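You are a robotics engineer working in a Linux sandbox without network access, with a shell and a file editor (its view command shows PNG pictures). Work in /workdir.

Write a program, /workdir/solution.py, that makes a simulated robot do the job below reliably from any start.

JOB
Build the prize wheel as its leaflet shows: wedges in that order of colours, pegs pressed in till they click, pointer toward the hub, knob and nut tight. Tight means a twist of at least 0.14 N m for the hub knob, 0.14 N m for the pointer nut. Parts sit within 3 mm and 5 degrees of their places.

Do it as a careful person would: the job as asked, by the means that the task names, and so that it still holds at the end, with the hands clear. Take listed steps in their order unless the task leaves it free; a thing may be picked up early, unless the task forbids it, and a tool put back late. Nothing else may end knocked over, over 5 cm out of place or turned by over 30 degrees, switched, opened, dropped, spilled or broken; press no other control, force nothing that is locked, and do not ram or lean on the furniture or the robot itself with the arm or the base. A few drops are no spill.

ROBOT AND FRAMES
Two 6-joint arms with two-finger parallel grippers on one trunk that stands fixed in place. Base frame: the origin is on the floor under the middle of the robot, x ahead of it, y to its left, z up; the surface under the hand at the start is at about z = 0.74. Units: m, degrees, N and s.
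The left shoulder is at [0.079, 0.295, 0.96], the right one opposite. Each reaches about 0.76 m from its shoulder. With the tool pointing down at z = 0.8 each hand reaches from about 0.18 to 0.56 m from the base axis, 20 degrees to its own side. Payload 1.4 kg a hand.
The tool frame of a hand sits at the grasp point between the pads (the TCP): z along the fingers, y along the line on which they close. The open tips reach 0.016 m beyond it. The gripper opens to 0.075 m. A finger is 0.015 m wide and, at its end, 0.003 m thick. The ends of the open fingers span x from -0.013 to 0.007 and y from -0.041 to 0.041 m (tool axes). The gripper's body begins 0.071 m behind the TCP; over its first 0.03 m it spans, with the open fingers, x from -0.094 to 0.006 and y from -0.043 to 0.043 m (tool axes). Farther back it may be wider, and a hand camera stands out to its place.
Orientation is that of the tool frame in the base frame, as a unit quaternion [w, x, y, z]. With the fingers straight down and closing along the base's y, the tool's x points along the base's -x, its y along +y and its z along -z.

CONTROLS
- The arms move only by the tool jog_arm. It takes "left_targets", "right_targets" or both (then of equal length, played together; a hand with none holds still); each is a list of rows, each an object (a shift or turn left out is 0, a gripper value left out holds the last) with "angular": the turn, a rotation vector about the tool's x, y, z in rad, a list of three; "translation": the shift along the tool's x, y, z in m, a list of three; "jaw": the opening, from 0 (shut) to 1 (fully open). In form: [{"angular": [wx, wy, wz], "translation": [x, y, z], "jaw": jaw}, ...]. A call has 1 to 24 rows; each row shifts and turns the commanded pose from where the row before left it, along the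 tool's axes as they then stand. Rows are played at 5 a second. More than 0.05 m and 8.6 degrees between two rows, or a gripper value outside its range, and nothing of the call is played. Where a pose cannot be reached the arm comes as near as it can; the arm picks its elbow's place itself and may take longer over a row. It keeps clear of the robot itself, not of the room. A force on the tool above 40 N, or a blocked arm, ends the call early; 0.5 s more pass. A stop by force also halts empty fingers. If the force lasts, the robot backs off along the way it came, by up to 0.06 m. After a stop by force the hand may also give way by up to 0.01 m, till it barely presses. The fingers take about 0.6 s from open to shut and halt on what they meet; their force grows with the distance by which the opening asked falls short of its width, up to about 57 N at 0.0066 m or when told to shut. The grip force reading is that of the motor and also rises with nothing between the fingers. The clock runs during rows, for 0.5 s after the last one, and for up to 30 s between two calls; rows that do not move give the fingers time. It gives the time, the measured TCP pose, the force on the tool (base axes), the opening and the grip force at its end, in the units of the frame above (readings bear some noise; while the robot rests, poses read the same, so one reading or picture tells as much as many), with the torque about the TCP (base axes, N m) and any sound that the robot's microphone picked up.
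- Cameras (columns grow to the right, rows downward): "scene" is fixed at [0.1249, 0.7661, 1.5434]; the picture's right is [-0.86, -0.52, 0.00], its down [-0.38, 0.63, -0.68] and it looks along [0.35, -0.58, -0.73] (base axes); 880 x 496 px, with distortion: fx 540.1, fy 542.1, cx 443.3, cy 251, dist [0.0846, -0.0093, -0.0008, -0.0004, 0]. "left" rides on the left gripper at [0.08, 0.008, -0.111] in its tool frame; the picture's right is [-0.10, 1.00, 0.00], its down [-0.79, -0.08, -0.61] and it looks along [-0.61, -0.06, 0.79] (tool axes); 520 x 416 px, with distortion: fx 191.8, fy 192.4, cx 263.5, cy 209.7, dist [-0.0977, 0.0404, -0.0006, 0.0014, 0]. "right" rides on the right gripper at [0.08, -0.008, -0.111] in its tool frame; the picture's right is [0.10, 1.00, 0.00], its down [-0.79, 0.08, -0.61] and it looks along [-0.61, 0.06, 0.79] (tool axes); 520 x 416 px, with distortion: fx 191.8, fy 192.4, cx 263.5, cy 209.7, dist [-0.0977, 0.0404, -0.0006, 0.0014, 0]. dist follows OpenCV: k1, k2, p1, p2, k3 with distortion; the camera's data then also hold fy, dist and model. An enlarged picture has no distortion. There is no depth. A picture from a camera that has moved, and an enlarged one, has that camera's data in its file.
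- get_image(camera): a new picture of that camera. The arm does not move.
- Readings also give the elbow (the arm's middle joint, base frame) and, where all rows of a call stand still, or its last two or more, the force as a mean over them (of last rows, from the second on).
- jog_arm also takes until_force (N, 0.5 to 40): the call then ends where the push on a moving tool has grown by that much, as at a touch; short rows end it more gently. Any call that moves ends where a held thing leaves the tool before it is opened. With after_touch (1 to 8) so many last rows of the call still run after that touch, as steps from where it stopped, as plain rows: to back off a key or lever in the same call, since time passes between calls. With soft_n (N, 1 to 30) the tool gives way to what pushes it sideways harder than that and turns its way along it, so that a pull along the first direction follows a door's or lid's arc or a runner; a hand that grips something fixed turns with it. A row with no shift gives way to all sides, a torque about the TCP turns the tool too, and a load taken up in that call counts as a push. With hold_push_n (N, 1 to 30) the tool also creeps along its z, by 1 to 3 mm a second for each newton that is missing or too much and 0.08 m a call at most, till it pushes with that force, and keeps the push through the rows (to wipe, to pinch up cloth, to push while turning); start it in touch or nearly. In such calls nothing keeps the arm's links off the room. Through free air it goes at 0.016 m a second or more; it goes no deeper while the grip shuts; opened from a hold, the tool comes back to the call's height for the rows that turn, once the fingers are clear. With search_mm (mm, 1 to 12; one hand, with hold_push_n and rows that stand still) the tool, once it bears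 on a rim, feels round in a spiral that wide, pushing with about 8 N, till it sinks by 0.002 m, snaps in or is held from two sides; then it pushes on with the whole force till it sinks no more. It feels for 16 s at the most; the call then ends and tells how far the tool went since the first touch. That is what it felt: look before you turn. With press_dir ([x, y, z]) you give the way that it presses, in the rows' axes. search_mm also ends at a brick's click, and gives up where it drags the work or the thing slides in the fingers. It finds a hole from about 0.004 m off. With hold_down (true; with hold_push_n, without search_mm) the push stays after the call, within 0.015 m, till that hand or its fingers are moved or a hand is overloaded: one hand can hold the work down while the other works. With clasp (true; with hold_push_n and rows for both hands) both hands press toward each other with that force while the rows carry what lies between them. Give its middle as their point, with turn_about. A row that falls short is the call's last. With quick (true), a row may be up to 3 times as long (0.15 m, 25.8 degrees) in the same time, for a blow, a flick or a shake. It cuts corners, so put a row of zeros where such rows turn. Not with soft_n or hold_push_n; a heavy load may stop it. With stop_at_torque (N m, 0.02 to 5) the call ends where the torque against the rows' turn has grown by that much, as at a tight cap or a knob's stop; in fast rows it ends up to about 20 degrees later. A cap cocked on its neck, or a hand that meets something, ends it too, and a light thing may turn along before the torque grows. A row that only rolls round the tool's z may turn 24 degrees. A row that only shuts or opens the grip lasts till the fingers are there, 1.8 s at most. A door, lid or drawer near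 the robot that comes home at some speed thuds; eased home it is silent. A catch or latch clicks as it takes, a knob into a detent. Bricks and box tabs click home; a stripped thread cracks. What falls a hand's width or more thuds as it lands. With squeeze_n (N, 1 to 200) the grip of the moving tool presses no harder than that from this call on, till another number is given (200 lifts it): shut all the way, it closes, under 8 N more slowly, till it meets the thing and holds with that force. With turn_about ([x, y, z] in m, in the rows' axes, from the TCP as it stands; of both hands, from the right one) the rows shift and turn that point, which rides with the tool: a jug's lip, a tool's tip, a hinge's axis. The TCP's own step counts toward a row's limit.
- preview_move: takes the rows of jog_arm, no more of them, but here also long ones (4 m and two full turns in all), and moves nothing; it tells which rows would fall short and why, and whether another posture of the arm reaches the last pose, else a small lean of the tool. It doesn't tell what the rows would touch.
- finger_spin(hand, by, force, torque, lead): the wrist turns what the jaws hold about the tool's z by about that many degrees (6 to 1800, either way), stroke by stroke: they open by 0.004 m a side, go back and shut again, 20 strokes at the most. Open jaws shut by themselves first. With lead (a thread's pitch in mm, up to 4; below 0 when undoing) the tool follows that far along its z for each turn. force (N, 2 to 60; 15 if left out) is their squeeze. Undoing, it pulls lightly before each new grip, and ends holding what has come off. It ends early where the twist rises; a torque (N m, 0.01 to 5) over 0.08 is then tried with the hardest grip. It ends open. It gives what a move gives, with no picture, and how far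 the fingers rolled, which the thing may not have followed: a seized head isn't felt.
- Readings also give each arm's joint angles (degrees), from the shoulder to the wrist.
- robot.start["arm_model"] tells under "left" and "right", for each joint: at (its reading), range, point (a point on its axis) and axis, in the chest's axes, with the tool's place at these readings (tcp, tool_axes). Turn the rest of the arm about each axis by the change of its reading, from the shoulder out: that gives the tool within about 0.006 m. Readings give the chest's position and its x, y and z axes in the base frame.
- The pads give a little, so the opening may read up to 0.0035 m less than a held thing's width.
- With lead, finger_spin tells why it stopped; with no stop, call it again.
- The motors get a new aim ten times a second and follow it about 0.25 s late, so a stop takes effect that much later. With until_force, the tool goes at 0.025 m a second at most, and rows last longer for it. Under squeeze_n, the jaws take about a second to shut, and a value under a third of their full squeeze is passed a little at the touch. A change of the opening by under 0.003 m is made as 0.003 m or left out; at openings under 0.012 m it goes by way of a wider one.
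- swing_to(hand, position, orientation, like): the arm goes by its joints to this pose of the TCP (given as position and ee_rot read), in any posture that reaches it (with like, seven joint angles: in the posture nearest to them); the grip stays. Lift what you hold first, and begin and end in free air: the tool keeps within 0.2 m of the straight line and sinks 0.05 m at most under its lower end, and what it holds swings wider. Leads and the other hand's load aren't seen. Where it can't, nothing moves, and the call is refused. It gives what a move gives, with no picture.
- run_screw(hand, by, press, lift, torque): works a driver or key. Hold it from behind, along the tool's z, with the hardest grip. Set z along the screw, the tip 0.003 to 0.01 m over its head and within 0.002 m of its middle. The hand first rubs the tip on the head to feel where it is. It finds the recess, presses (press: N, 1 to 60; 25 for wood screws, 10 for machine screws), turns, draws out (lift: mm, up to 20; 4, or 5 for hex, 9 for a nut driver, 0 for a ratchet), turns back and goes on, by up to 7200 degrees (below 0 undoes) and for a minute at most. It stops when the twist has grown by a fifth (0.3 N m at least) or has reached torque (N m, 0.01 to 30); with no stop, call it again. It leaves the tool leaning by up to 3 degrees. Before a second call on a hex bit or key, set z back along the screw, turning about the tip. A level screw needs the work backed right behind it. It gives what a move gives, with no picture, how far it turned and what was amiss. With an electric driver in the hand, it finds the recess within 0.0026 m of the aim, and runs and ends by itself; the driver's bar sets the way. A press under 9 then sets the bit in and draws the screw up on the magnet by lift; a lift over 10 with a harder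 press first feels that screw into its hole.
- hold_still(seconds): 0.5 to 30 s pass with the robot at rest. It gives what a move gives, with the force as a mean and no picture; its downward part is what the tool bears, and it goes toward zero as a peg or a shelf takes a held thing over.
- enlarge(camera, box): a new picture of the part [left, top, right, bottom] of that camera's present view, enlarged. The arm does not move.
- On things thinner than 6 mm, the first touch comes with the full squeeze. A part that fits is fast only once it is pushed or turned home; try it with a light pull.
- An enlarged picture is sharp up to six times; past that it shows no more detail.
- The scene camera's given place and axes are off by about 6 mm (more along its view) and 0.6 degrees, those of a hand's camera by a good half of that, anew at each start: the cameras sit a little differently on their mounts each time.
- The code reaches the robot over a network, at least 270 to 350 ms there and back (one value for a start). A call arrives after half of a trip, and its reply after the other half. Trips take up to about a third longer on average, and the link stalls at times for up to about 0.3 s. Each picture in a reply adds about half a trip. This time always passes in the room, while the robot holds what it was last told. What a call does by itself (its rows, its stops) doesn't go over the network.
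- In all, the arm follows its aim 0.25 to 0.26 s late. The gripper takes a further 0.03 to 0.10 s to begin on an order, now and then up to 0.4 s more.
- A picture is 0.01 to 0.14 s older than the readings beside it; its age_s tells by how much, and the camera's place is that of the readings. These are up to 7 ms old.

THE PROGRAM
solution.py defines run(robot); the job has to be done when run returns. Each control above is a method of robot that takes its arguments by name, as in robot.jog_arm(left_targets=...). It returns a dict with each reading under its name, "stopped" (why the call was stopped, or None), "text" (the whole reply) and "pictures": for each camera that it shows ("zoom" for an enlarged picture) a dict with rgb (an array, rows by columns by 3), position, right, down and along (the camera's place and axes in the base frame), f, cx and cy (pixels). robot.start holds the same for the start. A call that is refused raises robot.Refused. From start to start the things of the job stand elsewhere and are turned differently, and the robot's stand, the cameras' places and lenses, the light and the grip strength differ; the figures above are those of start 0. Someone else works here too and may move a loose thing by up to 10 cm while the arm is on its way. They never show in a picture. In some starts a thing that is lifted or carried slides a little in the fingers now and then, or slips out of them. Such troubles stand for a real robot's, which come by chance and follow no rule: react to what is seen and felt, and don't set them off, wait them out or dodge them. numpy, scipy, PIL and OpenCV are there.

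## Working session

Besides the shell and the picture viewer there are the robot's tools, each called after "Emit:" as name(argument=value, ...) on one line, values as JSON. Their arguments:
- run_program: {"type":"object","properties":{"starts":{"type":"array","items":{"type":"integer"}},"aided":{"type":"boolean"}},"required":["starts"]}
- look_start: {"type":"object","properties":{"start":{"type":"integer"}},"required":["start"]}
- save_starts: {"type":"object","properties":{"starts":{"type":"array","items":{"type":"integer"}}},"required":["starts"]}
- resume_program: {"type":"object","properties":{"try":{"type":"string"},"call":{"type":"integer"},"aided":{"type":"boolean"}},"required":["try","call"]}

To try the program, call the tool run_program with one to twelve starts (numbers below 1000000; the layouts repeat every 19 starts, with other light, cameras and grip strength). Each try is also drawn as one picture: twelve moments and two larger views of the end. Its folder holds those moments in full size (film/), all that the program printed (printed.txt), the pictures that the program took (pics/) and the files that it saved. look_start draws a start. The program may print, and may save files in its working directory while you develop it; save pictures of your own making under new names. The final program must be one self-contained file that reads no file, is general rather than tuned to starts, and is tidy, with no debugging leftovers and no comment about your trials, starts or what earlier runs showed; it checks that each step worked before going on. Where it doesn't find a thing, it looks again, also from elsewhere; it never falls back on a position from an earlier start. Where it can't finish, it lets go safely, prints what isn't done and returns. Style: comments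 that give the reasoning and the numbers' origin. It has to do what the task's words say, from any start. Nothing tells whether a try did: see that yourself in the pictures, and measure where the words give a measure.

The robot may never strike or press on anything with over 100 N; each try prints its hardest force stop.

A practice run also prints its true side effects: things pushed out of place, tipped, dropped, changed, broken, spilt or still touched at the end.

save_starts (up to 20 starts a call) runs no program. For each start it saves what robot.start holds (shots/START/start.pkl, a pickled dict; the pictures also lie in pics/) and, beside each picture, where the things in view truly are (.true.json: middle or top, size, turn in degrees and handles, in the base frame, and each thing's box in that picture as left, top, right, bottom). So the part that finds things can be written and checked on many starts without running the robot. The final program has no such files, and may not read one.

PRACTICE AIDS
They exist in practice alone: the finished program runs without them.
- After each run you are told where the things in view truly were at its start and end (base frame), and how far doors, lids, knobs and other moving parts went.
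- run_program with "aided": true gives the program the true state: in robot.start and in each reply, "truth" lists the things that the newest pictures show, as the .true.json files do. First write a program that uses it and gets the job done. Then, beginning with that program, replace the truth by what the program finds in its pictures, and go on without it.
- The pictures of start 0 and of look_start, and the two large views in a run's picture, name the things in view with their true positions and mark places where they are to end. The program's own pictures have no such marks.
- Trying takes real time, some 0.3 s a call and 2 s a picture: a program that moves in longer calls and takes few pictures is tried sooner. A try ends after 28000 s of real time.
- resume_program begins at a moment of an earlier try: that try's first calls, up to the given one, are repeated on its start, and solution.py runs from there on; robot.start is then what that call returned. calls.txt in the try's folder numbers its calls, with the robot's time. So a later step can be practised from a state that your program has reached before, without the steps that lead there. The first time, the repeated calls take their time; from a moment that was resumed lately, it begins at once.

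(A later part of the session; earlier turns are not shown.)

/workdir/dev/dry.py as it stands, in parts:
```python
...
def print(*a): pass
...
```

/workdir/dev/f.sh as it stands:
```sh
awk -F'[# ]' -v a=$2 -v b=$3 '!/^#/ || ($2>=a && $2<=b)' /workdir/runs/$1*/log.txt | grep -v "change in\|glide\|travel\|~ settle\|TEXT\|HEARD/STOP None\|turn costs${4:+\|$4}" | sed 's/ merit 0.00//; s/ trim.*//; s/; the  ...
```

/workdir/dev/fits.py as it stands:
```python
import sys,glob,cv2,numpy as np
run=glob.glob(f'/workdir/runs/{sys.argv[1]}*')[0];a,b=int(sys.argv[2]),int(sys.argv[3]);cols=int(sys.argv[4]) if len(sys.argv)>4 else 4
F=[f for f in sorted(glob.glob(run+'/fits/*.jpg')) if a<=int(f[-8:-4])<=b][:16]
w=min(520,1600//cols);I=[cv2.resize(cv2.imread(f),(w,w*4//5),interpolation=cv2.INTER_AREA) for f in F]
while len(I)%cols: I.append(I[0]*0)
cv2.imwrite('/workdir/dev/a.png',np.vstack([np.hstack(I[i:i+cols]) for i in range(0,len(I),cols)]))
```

```bash
cd /workdir; grep -n "PLAN\|TROUBLE" runs/054_start85/log.txt | head -40 | cut -c1-150; sed -n 1055,1075p runs/054_start85/log.txt | cut -c1-250
```

```text
34:#55 PLAN collar right cost 3.12 final False tilt 0.00 width 24.00 span 24.00
58:#69 PLAN post right cost 3.26 final False tilt 0.00 width 21.00 span 21.00
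85:#85 PLAN knob right cost 3.85 final False tilt 8.00 width 29.00 span 29.00
106:#100 PLAN peg 5 right cost 6.09 final False tilt 0.00 width 14.00 span 14.00
127:#115 PLAN peg 4 left cost 7.58 final False tilt 28.00 width 14.00 span 14.00
155:#133 PLAN orange wedge right cost 7.87 final False tilt 42.00 width 50.00 span 50.00
206:#169 PLAN bearing right cost 12.67 final False tilt 50.00 width 32.00 span 32.00
228:#184 PLAN bearing right cost 0.51 final True tilt 24.00 width 32.00 span 32.00
275:#211 PLAN disc left cost 1.57 final True tilt 42.00 width 28.00 span 28.00
321:#238 PLAN purple wedge right cost 1.16 final True tilt 0.00 width 50.00 span 50.00
364:#266 PLAN blue wedge right cost 1.48 final True tilt 16.00 width 50.00 span 50.00
398:#286 PLAN yellow wedge right cost 4.49 final False tilt 16.00 width 66.60 span 66.60
423:#301 PLAN yellow wedge right cost 0.96 final True tilt 8.00 width 50.00 span 50.00
460:#323 PLAN red wedge right cost 5.58 final False tilt 37.00 width 66.60 span 66.60
487:#339 PLAN red wedge right cost 1.44 final True tilt 0.00 width 50.00 span 50.00
521:#359 PLAN orange wedge right cost 6.12 final False tilt 42.00 width 50.00 span 50.00
550:#377 PLAN orange wedge right cost 1.24 final True tilt 8.00 width 50.00 span 50.00
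603:#410 PLAN green wedge right cost 5.22 final False tilt 37.00 width 66.60 span 66.60
629:#425 PLAN green wedge right cost 1.26 final True tilt 24.00 width 50.00 span 50.00
680:#455 PLAN peg 4 left cost 2.36 final True tilt 28.00 width 14.00 span 14.00
757:#503 PLAN peg 5 right cost 2.38 final True tilt 28.00 width 14.00 span 14.00
808:#541 PLAN peg 1 left cost 2.51 final True tilt 28.00 width 14.00 span 14.00
884:#589 PLAN peg 2 left cost 3.36 final True tilt 42.00 width 14.00 span 14.00
966:#642 PLAN peg 3 left cost 5.55 final True tilt 20.00 width 14.00 span 14.00
1061:#702 PLAN peg 6 right cost 15.95 final False tilt 50.00 width 37.00 span 37.00
1073:#712 TROUBLE the fingers did not close on the peg 6
1077:#715 PLAN peg 6 right cost 17.56 final False tilt 50.00 width 37.00 span 37.00
1081:#718 TROUBLE the peg 6 is not where it was
1099:#739 TROUBLE no hand can move the peg 6 as it has to
1197:#856 TROUBLE the peg 6 is nowhere to be seen
1254:#908 TROUBLE no hand can move the peg 6 as it has to
1262:#914 TROUBLE no hand can move the peg 6 as it has to
1333:#1015 TROUBLE the peg 6 is nowhere to be seen
1382:#1056 TROUBLE no hand can move the peg 6 as it has to
1457:#1164 TROUBLE the peg 6 is nowhere to be seen
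1557:#1283 TROUBLE the peg 6 is nowhere to be seen
1657:#1402 TROUBLE the peg 6 is nowhere to be seen
#698 ~   glide [0.0 0.3 -1.0 1.0 0.6 -0.0] [0.0 0.5 -0.1 -0.3 0.1 -0.0]
#700 ~   glide [0.0 -1.0 -1.0 1.0 0.2 -0.0] [0.0 -0.2 0.2 -0.2 0.1 0.0]
#701 sight disc q 0.60 merit 0.00 [-0.1 -0.0 0.5] [0.2 -0.1 -0.0]
#702 spot peg 3 q 0.97 merit 0.93 [-0.6 -0.7 -0.2] [-0.4 -0.6 1.8]
#702 CHECKPOINT
#702 turn costs [1.8]
#702 PLAN peg 6 right cost 15.95 final False tilt 50.00 width 37.00 span 37.00
#702 ~ travel right ease 2 floor 0.16
#704 ~ settle [-0.3 0.3 1.3] trim [-0.0 -0.3 0.1] [1.1 0.4 1.6]
#705 spot peg 6 q 0.83 merit 0.72 [0.0 0.0 -0.4] [1.2 -0.7 0.7]
#706 ~   glide [0.0 1.0 0.4 -1.0 0.9 0.2] [0.0 0.8 -1.0 0.4 -0.1 0.1]
#707 settle [-0.4 -0.4 -2.1] trim [0.1 -0.5 0.1] [1.4 0.8 3.4]
#708 ~   glide [0.0 1.0 0.4 -1.0 -0.2 0.2] [0.0 0.6 -0.4 0.2 -0.1 0.1]
#708 reach peg 6 [1.0 -0.0 4.9]
#709 settle [3.8 1.3 7.9] trim [-0.2 0.3 0.0] [-1.9 -0.3 -3.3]
#710 settle [-1.8 -0.3 -3.2] trim [-0.2 0.3 0.0] [-0.8 -0.2 -1.3]
#711 settle [-0.8 0.1 -0.2] trim [-0.2 0.1 0.0] [-0.5 -0.2 -1.2]
#712 gap 0.00 of 37.00
#712 TROUBLE the fingers did not close on the peg 6
#715 ~   glide [0.0 -1.0 -1.0 1.0 0.1 -0.0] [0.0 -0.8 0.7 -0.6 0.1 -0.0]
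#715 CHECKPOINT
```

```bash
cd /workdir; for r in runs/*_start9 runs/*_start28 runs/*_start47 runs/*_start66 runs/*_start123; do [ -f $r/log.txt ] && { echo $r; grep "PLAN peg\|TROUBLE\|RESULT" $r/log.txt | grep -v "final True" | cut -c1-120 | head -12; }; done; python3 dev/fits.py 054_start85 703 719 3; ls runs/054_start85/film
```

```text
runs/043_start28
#114 PLAN peg 4 right cost 6.10 final False tilt 0.00 width 14.00 span 14.00
#129 PLAN peg 3 left cost 6.89 final False tilt 20.00 width 14.00 span 14.00
#516 TROUBLE the fingers did not close on the peg 1
#545 TROUBLE the right arm was stopped: stopped in row 5 (right hand): the arm was blocked; the commanded pose is now th
#622 TROUBLE the peg 1 is nowhere to be seen
#690 TROUBLE the peg 1 is nowhere to be seen
#758 TROUBLE the peg 1 is nowhere to be seen
#826 TROUBLE the peg 1 is nowhere to be seen
#894 TROUBLE the peg 1 is nowhere to be seen
#962 TROUBLE the peg 1 is nowhere to be seen
#1030 TROUBLE the peg 1 is nowhere to be seen
#1098 TROUBLE the peg 1 is nowhere to be seen
runs/045_start47
#97 PLAN peg 4 right cost 6.03 final False tilt 0.00 width 14.00 span 14.00
#112 PLAN peg 5 left cost 6.93 final False tilt 20.00 width 14.00 span 14.00
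#215 TROUBLE the left arm was stopped at 545 s: stopped in row 5 (left hand): the held thing left the tool; the commande
#585 PLAN peg 2 left cost 5.75 final False tilt 0.00 width 14.00 span 14.00
#677 PLAN peg 3 left cost 7.15 final False tilt 0.00 width 14.00 span 14.00
#739 PLAN peg 6 right cost 14.82 final False tilt 50.00 width 37.00 span 37.00
#1414 RESULT []
runs/052_start66
#100 PLAN peg 5 right cost 6.08 final False tilt 0.00 width 14.00 span 14.00
#115 PLAN peg 4 left cost 7.56 final False tilt 28.00 width 14.00 span 14.00
#700 PLAN peg 3 left cost 7.08 final False tilt 0.00 width 14.00 span 14.00
#761 PLAN peg 6 right cost 15.59 final False tilt 50.00 width 37.00 span 37.00
#1529 RESULT []
runs/048_start123
#63 TROUBLE the right arm was stopped at 150 s: stopped in row 7 (right hand): the held thing left the tool; the command
#151 PLAN peg 5 right cost 6.11 final False tilt 0.00 width 14.00 span 14.00
#167 PLAN peg 3 left cost 7.58 final False tilt 28.00 width 14.00 span 14.00
#232 TROUBLE dev drop 232
#302 TROUBLE dev drop 302
#326 TROUBLE the knob has shifted in the fingers
#380 TROUBLE dev drop 380
#410 TROUBLE no hand can move the nut as it has to
#515 TROUBLE the nut is nowhere to be seen
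#542 TROUBLE dev drop 542
#656 TROUBLE the collar is nowhere to be seen
#683 TROUBLE dev drop 683
00_0s.png
01_84s.png
02_175s.png
03_352s.png
04_545s.png
05_932s.png
06_1153s.png
07_1579s.png
08_1943s.png
09_2654s.png
10_3103s.png
11_3575s.png
```

```bash
cd /workdir/dev/src; cat 00_head.py 10_chain.py 20_arm.py
```

```text
"""Builds the prize wheel of the leaflet with two soft arms and their hand cameras."""
import collections
import functools
import itertools

import cv2
import numpy as np
import scipy.ndimage
import scipy.sparse
import scipy.sparse.csgraph
from scipy.spatial import ConvexHull
from scipy.spatial.transform import Rotation

MM = 1e-3
DEG = np.pi / 180
UP = np.array([0.0, 0.0, 1.0])
SIDES = ("left", "right")


class Trouble(Exception):
    """A step went wrong in a way that a fresh look and another attempt may mend."""


# ---------------------------------------------------------------------------------------------
# Frames. A pose is a 4 x 4 matrix; most helpers also take stacks of them.
# ---------------------------------------------------------------------------------------------

def turn(axis, angle):
    """Pose that turns by angle about x, y or z (axis 0, 1 or 2)."""
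    angle = np.asarray(angle, float)
    pose = np.tile(np.eye(4), angle.shape + (1, 1))
    i, j = (axis + 1) % 3, (axis + 2) % 3
    pose[..., i, i] = pose[..., j, j] = np.cos(angle)
    pose[..., j, i] = np.sin(angle)
    pose[..., i, j] = -np.sin(angle)
    return pose


def shift(x=0.0, y=0.0, z=0.0):
    offset = np.stack(np.broadcast_arrays(x, y, z), -1)
    pose = np.tile(np.eye(4), offset.shape[:-1] + (1, 1))
    pose[..., :3, 3] = offset
    return pose


def upright(point, yaw=0.0):
    point = np.asarray(point, float)
    return shift(point[..., 0], point[..., 1], point[..., 2]) @ turn(2, yaw)


def rigid(rotation_vector, offset):
    pose = shift(*offset)
    pose[:3, :3] = Rotation.from_rotvec(rotation_vector).as_matrix()
    return pose


def nudged(pose, step):
    """The pose turned about its own origin by step[:3] and shifted by step[3:], in base axes."""
    result = rigid(step[:3], pose[:3, 3] + step[3:])
    result[:3, :3] = result[:3, :3] @ pose[:3, :3]
    return result


def difference(pose, other):
    """The step that nudges other into pose."""
    spin = Rotation.from_matrix(pose[:3, :3] @ other[:3, :3].T).as_rotvec()
    return np.r_[spin, pose[:3, 3] - other[:3, 3]]


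def inverse(pose):
    return np.linalg.inv(pose)


def carry(pose, points):
    return points @ np.swapaxes(pose[..., :3, :3], -1, -2) + pose[..., None, :3, 3]


def place_of(pose):
    return pose[..., :3, 3]


def yaw_of(pose):
    return np.arctan2(pose[..., 1, 0], pose[..., 0, 0])


def lean_of(pose):
    return np.arccos(np.clip(pose[..., 2, 2], -1, 1))


def wrap(angle, period=2 * np.pi):
    return (angle + period / 2) % period - period / 2


def length(vectors):
    return np.sqrt(np.einsum("...i,...i->...", vectors, vectors))


def unit(vectors):
    return vectors / np.maximum(length(vectors), 1e-12)[..., None]


def apart(a, b):
    """Distance of two points as seen from above."""
    return length(np.asarray(a)[..., :2] - np.asarray(b)[..., :2])


def cross_matrix(vectors):
    return np.cross(np.eye(3), vectors[..., None, :])


def hand_pose(point, heading, tilt):
    """Tool at point, fingers down, then tilted so that they point forward along heading."""
    return upright(point, heading) @ turn(1, np.pi - np.asarray(tilt))
# ---------------------------------------------------------------------------------------------
# The arm's geometry
# ---------------------------------------------------------------------------------------------

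LEAST_BEND = 12 * DEG    # with an elbow any straighter, a millimetre of reach takes whole degrees


class Chain:
    """Closed-form kinematics of one arm, with its lengths taken from robot.start["arm_model"].

    Joints: heading, shoulder, elbow, wrist pitch, wrist swing, roll. They are signed alike for both
    arms (the readings are mirrored), and the swing is zero when the hand is straight.
    Poses are given in the table's frame, whose z is zero on the table; seat is the base frame in it.
    """

    seat = shift(z=-0.74)

    def __init__(self, start, side):
        model = start["arm_model"][side]
        point, axis = np.array(model["point"]), np.array(model["axis"])
        chest = np.array(start["chest position"])
        self.mirror = axis[0, 2]
        self.base = chest + [point[0, 0], point[0, 1], point[1, 2]]
        self.shoulder = apart(point[1], point[0])
        self.upper = length(point[3] - point[1])
        forearm = point[4] - point[3]
        self.fore = length(forearm)
        self.crook = (model["at"][1] + model["at"][3]) * DEG - np.arccos(forearm[2] / self.fore)
        wrist = point[5] + axis[5] * np.dot(point[6] - point[5], axis[5])
        self.wrist = length(wrist - point[4])
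        self.tool = np.array(model["tool_axes"]) @ (model["tcp"] - wrist)
        self.limits = np.sort([self.signed(ends) for ends in np.transpose(model["range"])], axis=0)
        tool = shift(*(chest + model["tcp"]))
        tool[:3, :3] = Rotation.from_matrix(np.transpose(model["tool_axes"])).as_matrix()
        self.mount = inverse(tool) @ camera_pose(start["pictures"][side])

    def signed(self, readings):
        a = np.asarray(readings) * DEG
        return np.array([self.mirror * a[0], a[1], a[3], a[4],
                         self.mirror * (a[5] - np.pi / 2), self.mirror * a[6]])

    def links(self, q):
        """The frame of each joint, and last that of the tool."""
        q = np.moveaxis(np.asarray(q), -1, 0)
        steps = (self.seat @ shift(*self.base) @ turn(2, q[0]), shift(self.shoulder) @ turn(1, q[1]),
                 shift(z=self.upper) @ turn(1, q[2] - self.crook),
                 shift(z=self.fore) @ turn(1, q[3] + self.crook),
                 shift(z=self.wrist) @ turn(0, q[4]), turn(2, q[5]), shift(*self.tool))
        return list(itertools.accumulate(steps, np.matmul))

    def pose(self, q):
        return self.links(q)[-1]

    def jacobian(self, q, point):
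        """Rows: turn and shift of a point that rides on the hand; columns: joints."""
        frames = self.links(q)
        axes = np.array([frame[:3, k] for frame, k in zip(frames, (2, 1, 1, 1, 0, 2))])
        arms = point - np.array([place_of(frame) for frame in frames[:6]])
        return np.hstack([axes, np.cross(axes, arms)]).T

    def joints(self, pose, least_bend=0.0):
        """Elbow-up joints for a pose; one beyond its reach is pointed at, with the least bend."""
        pose = inverse(self.seat) @ pose
        centre = place_of(pose) - pose[..., :3, :3] @ self.tool - self.base
        heading = np.arctan2(centre[..., 1], centre[..., 0])
        local = turn(2, -heading) @ pose
        pitch = np.arctan2(local[..., 0, 2], local[..., 2, 2]) % (2 * np.pi)
        out = length(centre[..., :2]) - self.shoulder - self.wrist * np.sin(pitch)
        high = centre[..., 2] - self.wrist * np.cos(pitch)
        cosine = (out ** 2 + high ** 2 - self.upper ** 2 - self.fore ** 2) / (2 * self.upper * self.fore)
        bend = np.arccos(np.clip(cosine, -1, np.cos(least_bend)))
        shoulder = np.arctan2(out, high) - np.arctan2(self.fore * np.sin(bend),
                                                      self.upper + self.fore * np.cos(bend))
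        elbow = bend + self.crook
        return np.stack([heading, shoulder, elbow, pitch - shoulder - elbow,
                         -np.arcsin(np.clip(local[..., 1, 2], -1, 1)),
                         np.arctan2(local[..., 1, 0], local[..., 1, 1])], -1)

    def steps(self, start, end, stride):
        """Joint angles along the way, at most stride apart (a turn of 8 degrees counts as 45 mm)."""
        poses = self.pose(np.linspace(start, end, 9))
        moves = np.array([difference(b, a) for a, b in zip(poses, poses[1:])])
        far = 8 * max(length(moves[:, 3:]).max(), length(moves[:, :3]).max() * 45 * MM / (8 * DEG))
        return np.linspace(start, end, int(far / stride) + 2)[1:]

    def slack(self, q):
        """Angle left to the nearest joint limit, or to the least bend of the elbow."""
        room = np.minimum(q - self.limits[0], self.limits[1] - q).min(-1)
        return np.minimum(room, q[..., 2] - self.crook - LEAST_BEND)


def camera_pose(picture):
    pose = shift(*picture["position"])
    axes = np.transpose([picture["right"], picture["down"], picture["along"]])
    pose[:3, :3] = Rotation.from_matrix(axes).as_matrix()
    return pose
# ---------------------------------------------------------------------------------------------
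# One arm: where it truly is, and how to get it somewhere in spite of its friction
# ---------------------------------------------------------------------------------------------

# Joint properties, heading to roll, measured on this robot by slow ramps and by pressing on the table.
STIFFNESS = np.array([80.0, 80, 80, 10, 10, 10])                      # N m per rad
DRAG = np.array([0.2, 0.75, 0.55, 0.38, 0.4, 0.38]) * DEG           # lag behind a steady command
BACKLASH = np.array([0.135, 0.025, 0.01, 0.02, 0.04, 0.035]) * DEG    # half the play the motor misses
# Unknown at each start: six joint zeros, the camera's turn and shift on its mount, two wrist sags.
FLAW_SPREAD = np.r_[[1.5 * DEG] * 6, [0.5 * DEG] * 3, [3 * MM] * 3, [0.2 * DEG] * 2]
SAG = np.array([0.5, 0.75]) * DEG          # droop of wrist pitch and swing with the hand held level
FULL_GAP = 0.075
ROW_GRAIN = np.array([[0.01 * DEG], [0.1 * MM]])
# Just enough to break each joint loose; shoulder and elbow go opposite ways, which moves the hand least.
# The heading joint is left out: after a shake there is no telling where it stands within its play.
SHAKE = np.outer(np.r_[np.linspace(2, 0.5, 11) * (-1) ** np.arange(11), 0], [0, 1, -0.7, -0.45, 0.45, 0.4]) * DEG


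class Arm:
    """Keeps the commanded pose, the motor angles and the calibration of one arm."""

    def __init__(self, robot, side):
        self.robot, self.side = robot, side
        self.chain = Chain(robot.start, side)
        self.lens = robot.start["pictures"][side]
        self.flaws = np.zeros(len(FLAW_SPREAD))
        self.play = np.zeros(6)      # where the links stand within their backlash
        self.trim = np.zeros(6)      # learnt turn and shift by which the hand sags under its command
        self.tip = np.zeros(3)       # the point of the hand, or of its load, that has to be exact
        self.motors = None
        self.table_shade = None
        self.heard = ""
        self.shunned = []            # joint angles at which something went wrong
        self.take_reading(robot.start)
        self.command = self.read_pose

    def take_reading(self, reply):
        value = {key[len(self.side) + 1:]: v for key, v in reply.items() if key.startswith(self.side)}
        self.reply, self.gap = reply, value["finger_gap"]
        self.heard += reply.get("heard") or ""
        if reply.get("heard") or reply.get("stopped"): note('HEARD/STOP', reply.get("heard"), reply.get("stopped"))  # dev
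        self.moment = np.array(value["moment"])
        self.force = np.array(value["contact_force"])  # dev
        self.read_pose = shift(*value["position"])
        self.read_pose[:3, :3] = Rotation.from_quat(np.roll(value["ee_rot"], -1)).as_matrix()
        self.read_pose = self.chain.seat @ self.read_pose
        # Angles, position and orientation are each rounded; weighted together they are finer.
        q = self.chain.signed(value["joint angles"])
        pose = self.chain.pose(q)
        weight = 1 / np.r_[[0.05 * DEG] * 3, [0.1 * MM] * 3, [0.04 * DEG] * 6]
        system = np.vstack([self.chain.jacobian(q, place_of(pose)), np.eye(6)])
        misfit = np.r_[difference(self.read_pose, pose), np.zeros(6)]
        q = q + np.linalg.lstsq(system * weight[:, None], misfit * weight, rcond=None)[0]
        if self.motors is not None:
            self.play = np.clip(self.play - (q - self.motors), -BACKLASH, BACKLASH)
        self.motors = q

    def bend(self, q, flaws=None):
        """True joint angles less the motors' readings, backlash apart."""
        flaws = self.flaws if flaws is None else flaws
        pitch = q[1] + q[2] + q[3]
        lever = np.array([np.sin(pitch), np.cos(pitch) * np.sin(q[4])])
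        return flaws[:6] + np.r_[0, 0, 0, (SAG + flaws[12:]) * lever, 0]

    @property
    def joints(self):
        return self.motors + self.play + self.bend(self.motors)

    @property
    def pose(self):
        return self.chain.pose(self.joints)

    @property
    def berth(self):
        """Where the hand waits, out of the other one's way."""
        side = np.sign(self.chain.base[1])
        return hand_pose([0.25, 0.42 * side, 0.25], 0.3 * side, 0.0)

    def mount(self, flaws=None):
        flaws = self.flaws if flaws is None else flaws
        return self.chain.mount @ rigid(flaws[6:9], flaws[9:12])

    def reseat(self, correction):
        self.chain.seat, self.command = correction @ self.chain.seat, correction @ self.command

    def slack(self, q):
        return np.minimum(self.chain.slack(q), self.chain.slack(q - self.flaws[:6]))

    def aim(self, q, way=0.0):
        """The command that leaves the true joints at q when they arrive moving this way (-1 to 1)."""
        return q - self.bend(q) + way * (DRAG + BACKLASH) - (1 - np.abs(way)) * self.play

    def send(self, commands, jaw=None, **options):
        """Plays commanded joint angles, a row each (more where the step is too long for one)."""
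        rows, last = [], self.command
        for pose in self.chain.pose(np.array(commands)):
            step = difference(nudged(pose, self.trim), last)
            count = int(max(length(step[3:]) / 0.048, length(step[:3]) / (8.3 * DEG))) + 1
            for _ in range(count):
                # The robot rounds each row to 0.01 degrees and 0.1 mm, which would add up unnoticed.
                angular, translation = np.round(step.reshape(2, 3) @ last[:3, :3] / count / ROW_GRAIN) * ROW_GRAIN
                rows.append({"angular": angular.tolist(), "translation": translation.tolist()})
                last = last @ rigid(angular, translation)
        if jaw is not None:    # a row that does nothing but move the fingers lasts till they are there
            rows += [{}] * ("squeeze_n" in options)
            rows[-1 if "squeeze_n" in options else 0]["jaw"] = float(np.clip(jaw / FULL_GAP, 0, 1))
        for first in range(0, len(rows), 24):
            self.take_reading(self.robot.jog_arm(**{self.side + "_targets": rows[first:first + 24]},
                                                 **options))
            if self.reply["stopped"] or "out of reach" in self.reply["text"]:
                note('TEXT', [line for line in self.reply["text"].splitlines() if not line.startswith(("left_", "right_", "chest"))])  # dev
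                self.command = self.read_pose
                why = self.reply["stopped"] or "out of reach"
                raise Trouble(f"the {self.side} arm was stopped at {self.reply['t']:.0f} s: {why}")
        self.command = last

    def line(self, start, end, stride):
        """Joint angles along the straight line between two tool poses, held within the limits."""
        step = difference(end, start)
        shares = np.linspace(0, 1, int(max(length(step[3:]), 0.2 * length(step[:3])) / stride) + 2)
        q = self.chain.joints(np.array([nudged(start, step * share) for share in shares[1:]]), LEAST_BEND)
        return np.clip(q, *(self.chain.limits + [[3 * DEG], [-3 * DEG]]))

    def sweep(self, waypoints, jaw=None):
        """Through these true joint angles at travelling speed."""
        commands = [self.aim(self.joints)]
        for q in waypoints:
            commands += list(self.chain.steps(commands[-1], self.aim(q), 40 * MM))
        # The last row is split and repeated, so that the arm is at rest when the call ends.
        commands[-1:] = [0.3 * commands[-2] + 0.7 * commands[-1], commands[-1], commands[-1]]
        self.send(commands[1:], jaw)

    def spare_heading(self, path):
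        """The same places for the tip, with the heading joint left where it is if the wrist can
        make up for that. Its play is 2 mm at the hand, and does no harm as long as it rests."""
        stay = self.joints[0] - path[:, :1]
        if np.abs(stay).max() > 0.7 * DEG:
            return path
        effect = self.chain.jacobian(path[-1], carry(self.chain.pose(path[-1]), self.tip[None])[0])
        effect[:3] *= 0.01
        return path + stay * np.r_[1, -np.linalg.lstsq(effect[:, 1:], effect[:, 0], rcond=None)[0]]

    def give(self, push):
        """How far the joints yield when the tip pushes down with this force."""
        return -push * self.chain.jacobian(self.joints, carry(self.pose, self.tip[None])[0])[5] / STIFFNESS

    def glide(self, pose, stride=7 * MM, push=0.0, **options):
        """Along a straight line; each command leads its joint by as much as friction holds it back."""
        path = np.vstack([self.joints, self.spare_heading(self.line(self.pose, pose, stride))])
        path[1:] += self.give(push)
        way = np.clip((path[-1] - path[0]) / (0.5 * DEG), -1, 1)
        path = [*path[1:-1], *(path[-1] + share * (path[-2] - path[-1]) for share in (0.5, 0.2, 0))]
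        self.send([self.aim(q, way) for q in path], **options)
        note('  glide', way, (path[-1] - self.joints) / DEG, level=2)  # dev

    def follow(self, poses, push=0.0):
        """Through tool poses a row apart, on a curve along which joints may change their direction."""
        path = self.chain.joints(poses)
        way = np.clip(np.gradient(path, axis=0) / (0.08 * DEG), -1, 1)
        self.send([self.aim(q + self.give(push), w) for q, w in zip(path, way)])

    def settle(self, pose, tolerance, arc=UP):
        """Brings the tip over its place, or onto the arc that leads down to it. Stuck joints move only
        in jumps of some 3 mm, but a fading shake leaves each within 0.2 degrees of where its motor pulls it."""
        for gain in (0.85, 0.6, 0.4, 0.4, 0.3, 0.3):
            q = self.spare_heading(self.chain.joints(pose, LEAST_BEND)[None])[0]
            self.send(self.aim(q, np.eye(6)[0] * np.sign(np.round(q[0] - self.joints[0], 4))) + SHAKE)
            sag = difference(self.chain.pose(np.r_[(self.joints[0] + q[0]) / 2, q[1:]]), self.pose)
            limit = np.repeat([4 * DEG, 25 * MM], 3)
            self.trim = np.clip(self.trim + gain * sag, -limit, limit)
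            miss = (carry(self.pose, self.tip[None]) - carry(pose, self.tip[None]))[0]
            note('settle', miss / MM, 'trim', self.trim[:3] / DEG, self.trim[3:] / MM, level=1 + (tolerance > .005))  # dev
            if length(miss - miss[2] * arc) < tolerance and abs(miss[2]) < 2.2 * MM + tolerance:
                return

    def grip(self, gap, squeeze=200):
        """Opens or shuts the fingers, with the arm's springs let down so that it does not jump."""
        self.send([self.aim(self.joints)], jaw=gap, squeeze_n=squeeze)

    def picture(self, around=None):
        """The whole view, or an enlargement of the part of it that holds these points."""
        if around is None:
            raw = self.robot.get_image(camera=self.side)["pictures"][self.side]
        else:
            pixels = Picture(self.lens, self.pose @ self.mount()).project(around)
            size = np.array(self.lens["rgb"].shape[1::-1])
            low, high = np.clip([pixels.min(0), pixels.max(0)], 0, size)
            # Past six times an enlargement shows no more detail.
            half = size / 2 * np.clip(((high - low) / size).max(), 1 / 6, 1)
            middle = np.clip((low + high) / 2, half, size - half)
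            box = [int(v) for v in np.r_[middle - half, middle + half]]
            raw = self.robot.enlarge(camera=self.side, box=box)["pictures"]["zoom"]
        picture = Picture(raw, None)
        picture.arm, picture.play, picture.gap = self, self.play, self.gap
        picture.motors = self.chain.joints(self.chain.seat @ camera_pose(raw) @ inverse(self.chain.mount))
        picture.locate()
        return picture


class Picture:
    """A picture with its lens and the calibrated place of its camera."""

    def __init__(self, raw, pose):
        self.rgb, self.pose = np.asarray(raw["rgb"]), pose
        self.focal = np.array([raw["f"], raw.get("fy", raw["f"])])
        self.centre = np.array([raw["cx"], raw["cy"]]) - 0.5    # OpenCV counts from pixel middles
        self.distortion = np.array(raw.get("dist", np.zeros(5)), float)
        self.size = np.array(self.rgb.shape[1::-1])

    def locate(self, extra=0.0):
        self.joints = self.motors + self.play + self.arm.bend(self.motors) + extra
        self.tool = self.arm.chain.pose(self.joints)
        self.pose = self.tool @ self.arm.mount()

    @property
    def hand(self):
        return hand_shape(round(self.gap / MM))

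    def slopes(self):
        """Along columns and rows, of each colour; the root evens out dark and bright parts."""
        tone = cv2.GaussianBlur(np.sqrt(self.rgb.astype(np.float32) + 8), (0, 0), 0.9)
        return [cv2.Sobel(tone, cv2.CV_32F, 1 - k, k, scale=1 / 8) for k in (0, 1)]

    def labels(self):
        return colour_labels(self)

    def project(self, points):
        local = (points - place_of(self.pose)) @ self.pose[:3, :3]
        flat = local[..., :2] / np.maximum(local[..., 2:], 1e-3)
        if self.distortion.any():
            k1, k2, p1, p2, _ = self.distortion
            flat = np.clip(flat, -3, 3)
            x, y = flat[..., 0], flat[..., 1]
            r2 = x * x + y * y
            radial = 1 + k1 * r2 + k2 * r2 * r2
            flat = np.stack([x * radial + 2 * p1 * x * y + p2 * (r2 + 2 * x * x),
                             y * radial + p1 * (r2 + 2 * y * y) + 2 * p2 * x * y], -1)
        return flat * self.focal + self.centre

    def undistort(self, pixels):
        flat = ((np.asarray(pixels, float) - self.centre) / self.focal).reshape(-1, 1, 2)
        until = (cv2.TERM_CRITERIA_COUNT, 30, 0)
        return cv2.undistortPointsIter(flat, np.eye(3), self.distortion, None, None, until)[:, 0]

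    def rays(self, pixels):
        flat = self.undistort(pixels)
        return unit(np.c_[flat, np.ones(len(flat))]) @ self.pose[:3, :3].T

    def shows(self, pixels, border=2):
        return ((pixels >= border) & (pixels <= self.size - 1 - border)).all(-1)
```

View /workdir/dev/a.png

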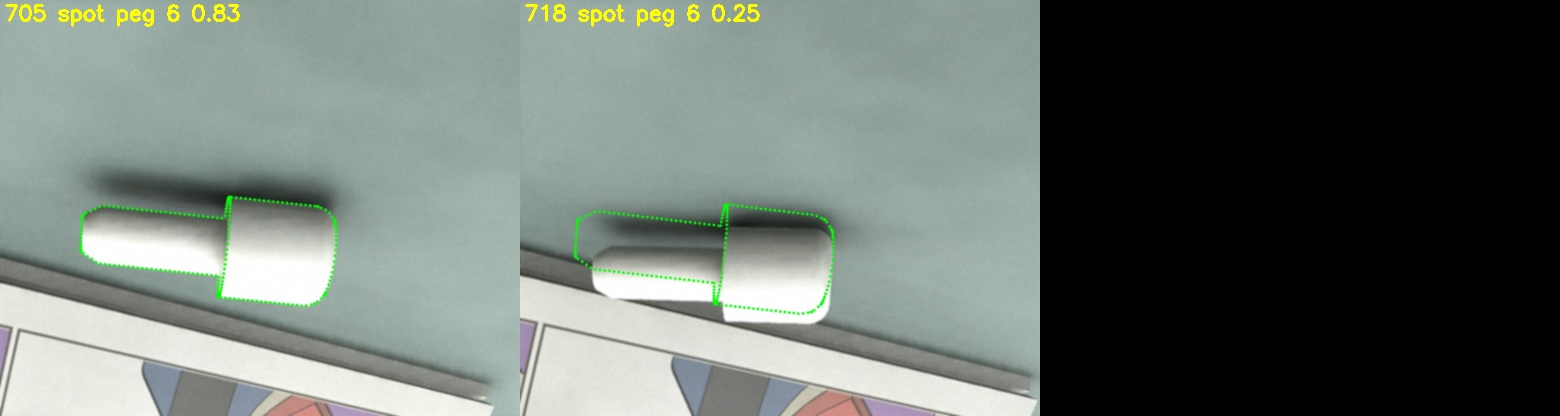

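```bash
cd /workdir; grep -n "^#70[5-9]\|^#71[0-9]" runs/054_start85/log.txt | grep "T " | cut -c1-300; sed -n 703,716p runs/054_start85/calls.txt | cut -c1-200; for r in 045_start47:739 052_start66:761; do n=${r#*:}; W=170 bash dev/f.sh ${r%:*} $n $((n+16)); done
```

```text
703 1687.7 s jog_arm
704 1691.0 s jog_arm
705 1691.3 s enlarge
706 1693.4 s jog_arm
707 1696.7 s jog_arm
708 1698.7 s jog_arm
709 1702.0 s jog_arm
710 1705.2 s jog_arm
711 1708.5 s jog_arm
712 1710.9 s jog_arm
713 1712.4 s jog_arm
714 1713.8 s jog_arm
715 1716.4 s jog_arm
716 1718.8 s jog_arm
#739 spot peg 3 q 0.97 merit 0.86 [0.3 -0.4 -1.0] [-0.5 -0.2 1.1]
#739 CHECKPOINT
#739 PLAN peg 6 right cost 14.82 final False tilt 50.00 width 37.00 span 37.00
#742 spot peg 6 q 0.82 merit 0.69 [-0.0 -0.0 0.1] [1.4 0.8 1.5]
#744 settle [-3.5 -1.4 -8.3]
#745 settle [3.3 1.5 9.1]
#746 settle [-3.0 -0.5 -6.0]
#747 settle [0.2 0.2 0.0]
#748 reach peg 6 [1.2 0.4 5.1]
#749 settle [0.2 -0.8 -0.9]
#750 gap 35.90 of 37.00
#753 held peg 6 q 0.80 [-0.3 0.1 0.2] [0.1 -1.0 -0.1]
#754 lower 24.13 -> 12.52 push 0.00 [0.2 2.1] 2.10
#755 lower 12.52 -> -0.01 push 0.00 [0.6 0.8] 1.80
#761 spot peg 3 q 0.87 merit 0.73 [0.9 0.1 -0.8] [-0.9 -0.4 1.8]
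#761 CHECKPOINT
#761 PLAN peg 6 right cost 15.59 final False tilt 50.00 width 37.00 span 37.00
#764 spot peg 6 q 0.77 merit 0.65 [0.0 0.0 1.6] [2.1 -1.0 0.8]
#766 settle [-0.4 0.1 -0.6]
#767 reach peg 6 [1.0 0.4 4.5]
#768 settle [-0.7 -0.2 -2.8]
#769 gap 35.80 of 37.00
#772 held peg 6 q 0.82 [-0.2 0.1 0.1] [0.2 -1.2 -0.0]
#772 SLID peg 6 q 0.88 [-0.3 -0.4 0.1] [1.0 -1.2 -0.2]
#773 lower 20.55 -> 5.46 push 0.00 [-1.0 1.2] 1.50
#774 lower 5.46 -> -0.64 push 0.00 [0.1 0.7] 1.30
#776 CHECKPOINT
#776 PLAN peg 6 right cost 3.11 final True tilt 28.00 width 14.00 span 14.00
```

```bash
cd /workdir; cat > dev/takes.py <<'EOF'
import glob, re, sys, collections
rows = collections.defaultdict(lambda: [0, []])
for f in sorted(sum((glob.glob(f'/workdir/runs/{p}*/log.txt') for p in sys.argv[1:]), [])):
    run = f.split('/')[-2]; cur = None
    for line in open(f):
        m = re.match(r'#(\d+) PLAN (.*) (left|right) cost (\S+) final (\S+) tilt (\S+) width (\S+) span (\S+)', line)
        if m:
            kind = 'wedge' if 'wedge' in m[2] else re.sub(r' \d', '', m[2])
            t = float(m[6]); band = '<45' if t < 45 else '%d' % round(t)
            cur = (kind, band, m[7], 'skew' if m[7] != m[8] else '')
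            rows[cur][0] += 1
        elif 'CHECKPOINT' in line: cur = None
        elif cur and 'TROUBLE' in line and ('did not close' in line or 'get round' in line or 'shifted' in line or 'too far' in line or 'blocked' in line):
            rows[cur][1].append(run.replace('_start', '_') + line.split()[0] + ':' + ('close' if 'close' in line else 'round' if 'round' in line else 'shift' if 'shifted' in line else 'other'))
for k in sorted(rows): print(k, rows[k][0], *rows[k][1])
EOF
python3 dev/takes.py 045 046 047 049 050 051 052 053 054
```

```text
('bearing', '46', '32.00', '') 4 051_41#167:other
('bearing', '50', '32.00', '') 4
('bearing', '<45', '12.00', '') 2
('bearing', '<45', '32.00', '') 89
('bearing', '<45', '32.00', 'skew') 6
('collar', '<45', '10.00', '') 1
('collar', '<45', '24.00', '') 97 053_75#1480:other
('collar', '<45', '24.00', 'skew') 4 047_118#836:close
('disc', '<45', '28.00', '') 60
('knob', '50', '29.00', '') 1
('knob', '53', '29.00', '') 4
('knob', '<45', '28.50', '') 1
('knob', '<45', '29.00', '') 101 047_19#783:other
('knob', '<45', '29.00', 'skew') 4
('nut', '46', '21.00', '') 3
('nut', '<45', '19.50', '') 2
('nut', '<45', '21.00', '') 102
('nut', '<45', '21.00', 'skew') 4 047_116#876:close 047_118#734:close 047_118#748:close
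('peg', '46', '14.00', '') 1
('peg', '46', '14.00', 'skew') 1 052_68#701:close
('peg', '46', '37.00', '') 4
('peg', '46', '8.00', '') 2
('peg', '46', '8.00', 'skew') 1
('peg', '50', '37.00', '') 4 054_85#712:close
('peg', '50', '8.00', 'skew') 3 053_60#138:close
('peg', '<45', '14.00', '') 529
('peg', '<45', '14.00', 'skew') 4
('peg', '<45', '37.00', '') 14
('peg', '<45', '8.00', '') 2
('peg', '<45', '8.00', 'skew') 20 052_59#628:close 052_62#681:close 054_81#622:close
('pointer', '<45', '16.20', '') 74
('post', '<45', '21.00', '') 88
('wedge', '46', '66.60', '') 7
('wedge', '<45', '50.00', '') 384 046_32#252:close 046_32#259:other
('wedge', '<45', '66.60', '') 139
```

```bash
cd /workdir; for r in 052_start59:628 052_start62:681 054_start81:622 053_start60:138 052_start68:701; do n=${r#*:}; echo == $r; W=170 bash dev/f.sh ${r%:*} $((n-12)) $((n+22)) "CHECKPOINT\|lower\|disc"; done
```

```text
== 052_start59:628
#616 T peg(452,13,53 y0 t1)
#616 HEARD/STOP snap None
#616 push 20 [-3.5 2.0 -4.0] 20.10
#617 T wedge(373,-73,51 y-133 t1) wedge(447,7,52 y47 t1) peg(350,-19,54 y0 t1) peg(452,13,56 y0 t1)
#621 spot peg 5 q 0.98 merit 0.68 [-0.1 -0.1 0.3] [-0.6 0.6 1.5]
#621 PLAN peg 4 left cost 7.94 final False tilt 0.00 width 8.00 span 14.28
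#624 spot peg 4 q 0.91 merit 0.90 [0.2 0.3 0.3] [-0.4 -0.2 -0.6]
#626 settle [-1.1 0.3 0.1]
#627 reach peg 4 [-0.7 0.3 0.3]
#628 T peg(357,295,7 y41 t91)
#628 gap 0.00 of 8.00
#628 TROUBLE the fingers did not close on the peg 4
#631 PLAN peg 4 left cost 8.13 final False tilt 0.00 width 8.00 span 23.37
#634 spot peg 4 q 0.13 merit 0.06 [0.0 0.0 5.2] [-1.8 5.0 -0.2]
#634 TROUBLE the peg 4 is not where it was
#646 found peg 4 0.87 [377.1 270.0 6.8] 0
#646 PLAN peg 4 left cost 6.45 final False tilt 0.00 width 14.00 span 14.00
#649 spot peg 4 q 0.95 merit 0.94 [-0.1 -0.1 -0.4] [0.7 -0.6 0.1]
== 052_start62:681
#670 spot peg 2 q 0.90 merit 0.64 [0.1 -0.2 -0.1] [-0.5 -0.7 1.2]
#670 PLAN peg 4 left cost 8.39 final False tilt 0.00 width 8.00 span 14.28
#675 spot peg 4 q 0.93 merit 0.91 [0.1 -0.1 -0.3] [-0.4 -0.8 0.6]
#677 settle [-1.6 0.9 -4.6]
#678 settle [-0.3 0.4 -0.4]
#679 reach peg 4 [0.1 0.3 2.7]
#680 settle [0.3 -0.2 1.0]
#681 T peg(515,97,7 y135 t90)
#681 gap 12.20 of 8.00
#681 TROUBLE the fingers did not close on the peg 4
#684 PLAN peg 4 left cost 8.37 final False tilt 16.00 width 14.00 span 14.00
#687 spot peg 4 q 0.91 merit 0.88 [0.0 -0.0 14.0] [1.4 -1.1 0.5]
#689 settle [0.4 0.0 -1.0]
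#690 reach peg 4 [-0.3 0.4 0.7]
#691 gap 12.40 of 14.00
#692 ~ T peg(444,300,36 y152 t90)
#693 ~ T peg(439,301,28 y150 t90)
#694 held peg 4 q 0.85 [-0.6 0.4 0.0] [-0.6 -0.4 -0.1]
#695 ~ T peg(438,301,12 y151 t90)
#696 ~ T peg(437,301,7 y150 t90)
#697 T peg(441,299,7 y-28 t90)
#698 PLAN peg 4 left cost 2.43 final True tilt 28.00 width 14.00 span 14.00
#701 spot peg 4 q 0.92 merit 0.91 [0.2 -0.1 0.3] [3.6 -1.7 0.7]
#703 settle [1.3 0.3 -0.1]
== 054_start81:622
#613 spot peg 2 q 0.98 merit 0.88 [-0.1 -0.2 0.7] [-0.3 -0.6 1.6]
#613 PLAN peg 5 left cost 8.36 final False tilt 0.00 width 8.00 span 14.28
#618 spot peg 5 q 0.91 merit 0.90 [0.1 -0.2 -0.0] [0.2 -0.1 0.9]
#620 settle [-0.1 -0.3 1.3]
#621 reach peg 5 [-1.1 0.1 -0.7]
#622 T peg(516,98,7 y155 t84)
#622 gap 11.20 of 8.00
#622 TROUBLE the fingers did not close on the peg 5
#624 T peg(515,99,7 y138 t90)
#625 PLAN peg 5 left cost 8.28 final False tilt 16.00 width 14.00 span 14.00
#628 spot peg 5 q 0.92 merit 0.89 [-0.1 0.1 16.9] [2.3 0.3 0.3]
#630 settle [2.3 -0.7 2.9]
#631 settle [0.5 -0.4 -1.8]
#632 reach peg 5 [-1.2 0.4 0.7]
#633 gap 12.60 of 14.00
#634 ~ T peg(442,301,35 y151 t89)
#635 ~ T peg(437,302,26 y150 t90)
#636 held peg 5 q 0.91 [-0.9 0.5 0.2] [-0.3 -0.5 -0.2]
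#637 ~ T peg(438,302,11 y151 t90)
#638 ~ T peg(437,302,7 y151 t90)
#640 PLAN peg 5 left cost 2.41 final True tilt 28.00 width 14.00 span 14.00
#643 spot peg 5 q 0.90 merit 0.90 [0.1 -0.1 0.2] [0.1 0.5 0.8]
== 053_start60:138
#130 spot peg 5 q 0.88 merit 0.73 [-0.4 0.2 -1.0] [-2.9 1.1 -0.6]
#132 settle [-1.0 -1.3 -2.6]
#133 settle [1.6 0.7 1.3]
#134 settle [0.2 0.8 0.2]
#135 reach peg 5 [0.4 1.0 3.2]
#136 settle [-1.5 -0.4 -0.4]
#137 settle [-0.1 -0.1 1.4]
#138 T stand(562,-34,50 y-91 t0) peg(485,0,7 y148 t83)
#138 gap 0.00 of 8.00
#138 TROUBLE the fingers did not close on the peg 5
#140 T peg(485,1,7 y151 t89)
#150 relocate stand 0.64 [0.4 0.0 -1.9] [3.8 1.7 -0.3]
#150 SITE [412.8 -66.1 0.9] ['peg 5']
#150 PLAN peg 5 right cost 11.38 final False tilt 46.00 width 8.00 span 8.00
#153 spot peg 5 q 0.87 merit 0.75 [-0.3 0.2 -4.8] [1.1 6.2 0.3]
#155 settle [2.2 0.7 -0.1]
#156 settle [-0.8 0.2 -1.0]
#157 reach peg 5 [0.5 -0.0 2.6]
#158 settle [-0.5 -1.1 -0.8]
#159 gap 6.50 of 8.00
#160 ~ T peg(421,148,38 y112 t90)
== 052_start68:701
#691 spot peg 4 q 0.92 merit 0.74 [-0.1 -0.4 0.9] [-0.3 -0.7 1.5]
#691 PLAN peg 5 left cost 10.35 final False tilt 46.00 width 14.00 span 31.44
#696 spot peg 5 q 0.81 merit 0.74 [0.1 0.0 -0.3] [0.0 -1.2 1.9]
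#698 settle [-0.1 1.0 -0.2]
#699 reach peg 5 [-0.8 0.0 2.1]
#700 settle [-0.2 -0.4 1.8]
#701 T peg(659,124,7 y-8 t91)
#701 gap 18.20 of 14.00
#701 TROUBLE the fingers did not close on the peg 5
#704 PLAN peg 5 left cost 11.15 final False tilt 46.00 width 37.00 span 37.00
#707 spot peg 5 q 0.77 merit 0.73 [-0.1 0.0 -2.4] [-0.5 -0.7 0.1]
#709 settle [-0.1 -0.7 1.7]
#710 reach peg 5 [-0.0 -0.3 3.0]
#711 settle [0.1 0.0 -0.1]
#712 gap 35.80 of 37.00
#713 ~ T peg(447,81,36 y-115 t91)
#715 ~ T peg(444,85,27 y-110 t90)
#716 held peg 5 q 0.82 [-0.1 -0.0 0.2] [0.1 0.0 0.4]
#717 ~ T peg(442,85,13 y-110 t90)
#718 ~ T peg(445,84,8 y-113 t91)
#720 PLAN peg 5 right cost 3.33 final True tilt 20.00 width 14.00 span 14.00
```

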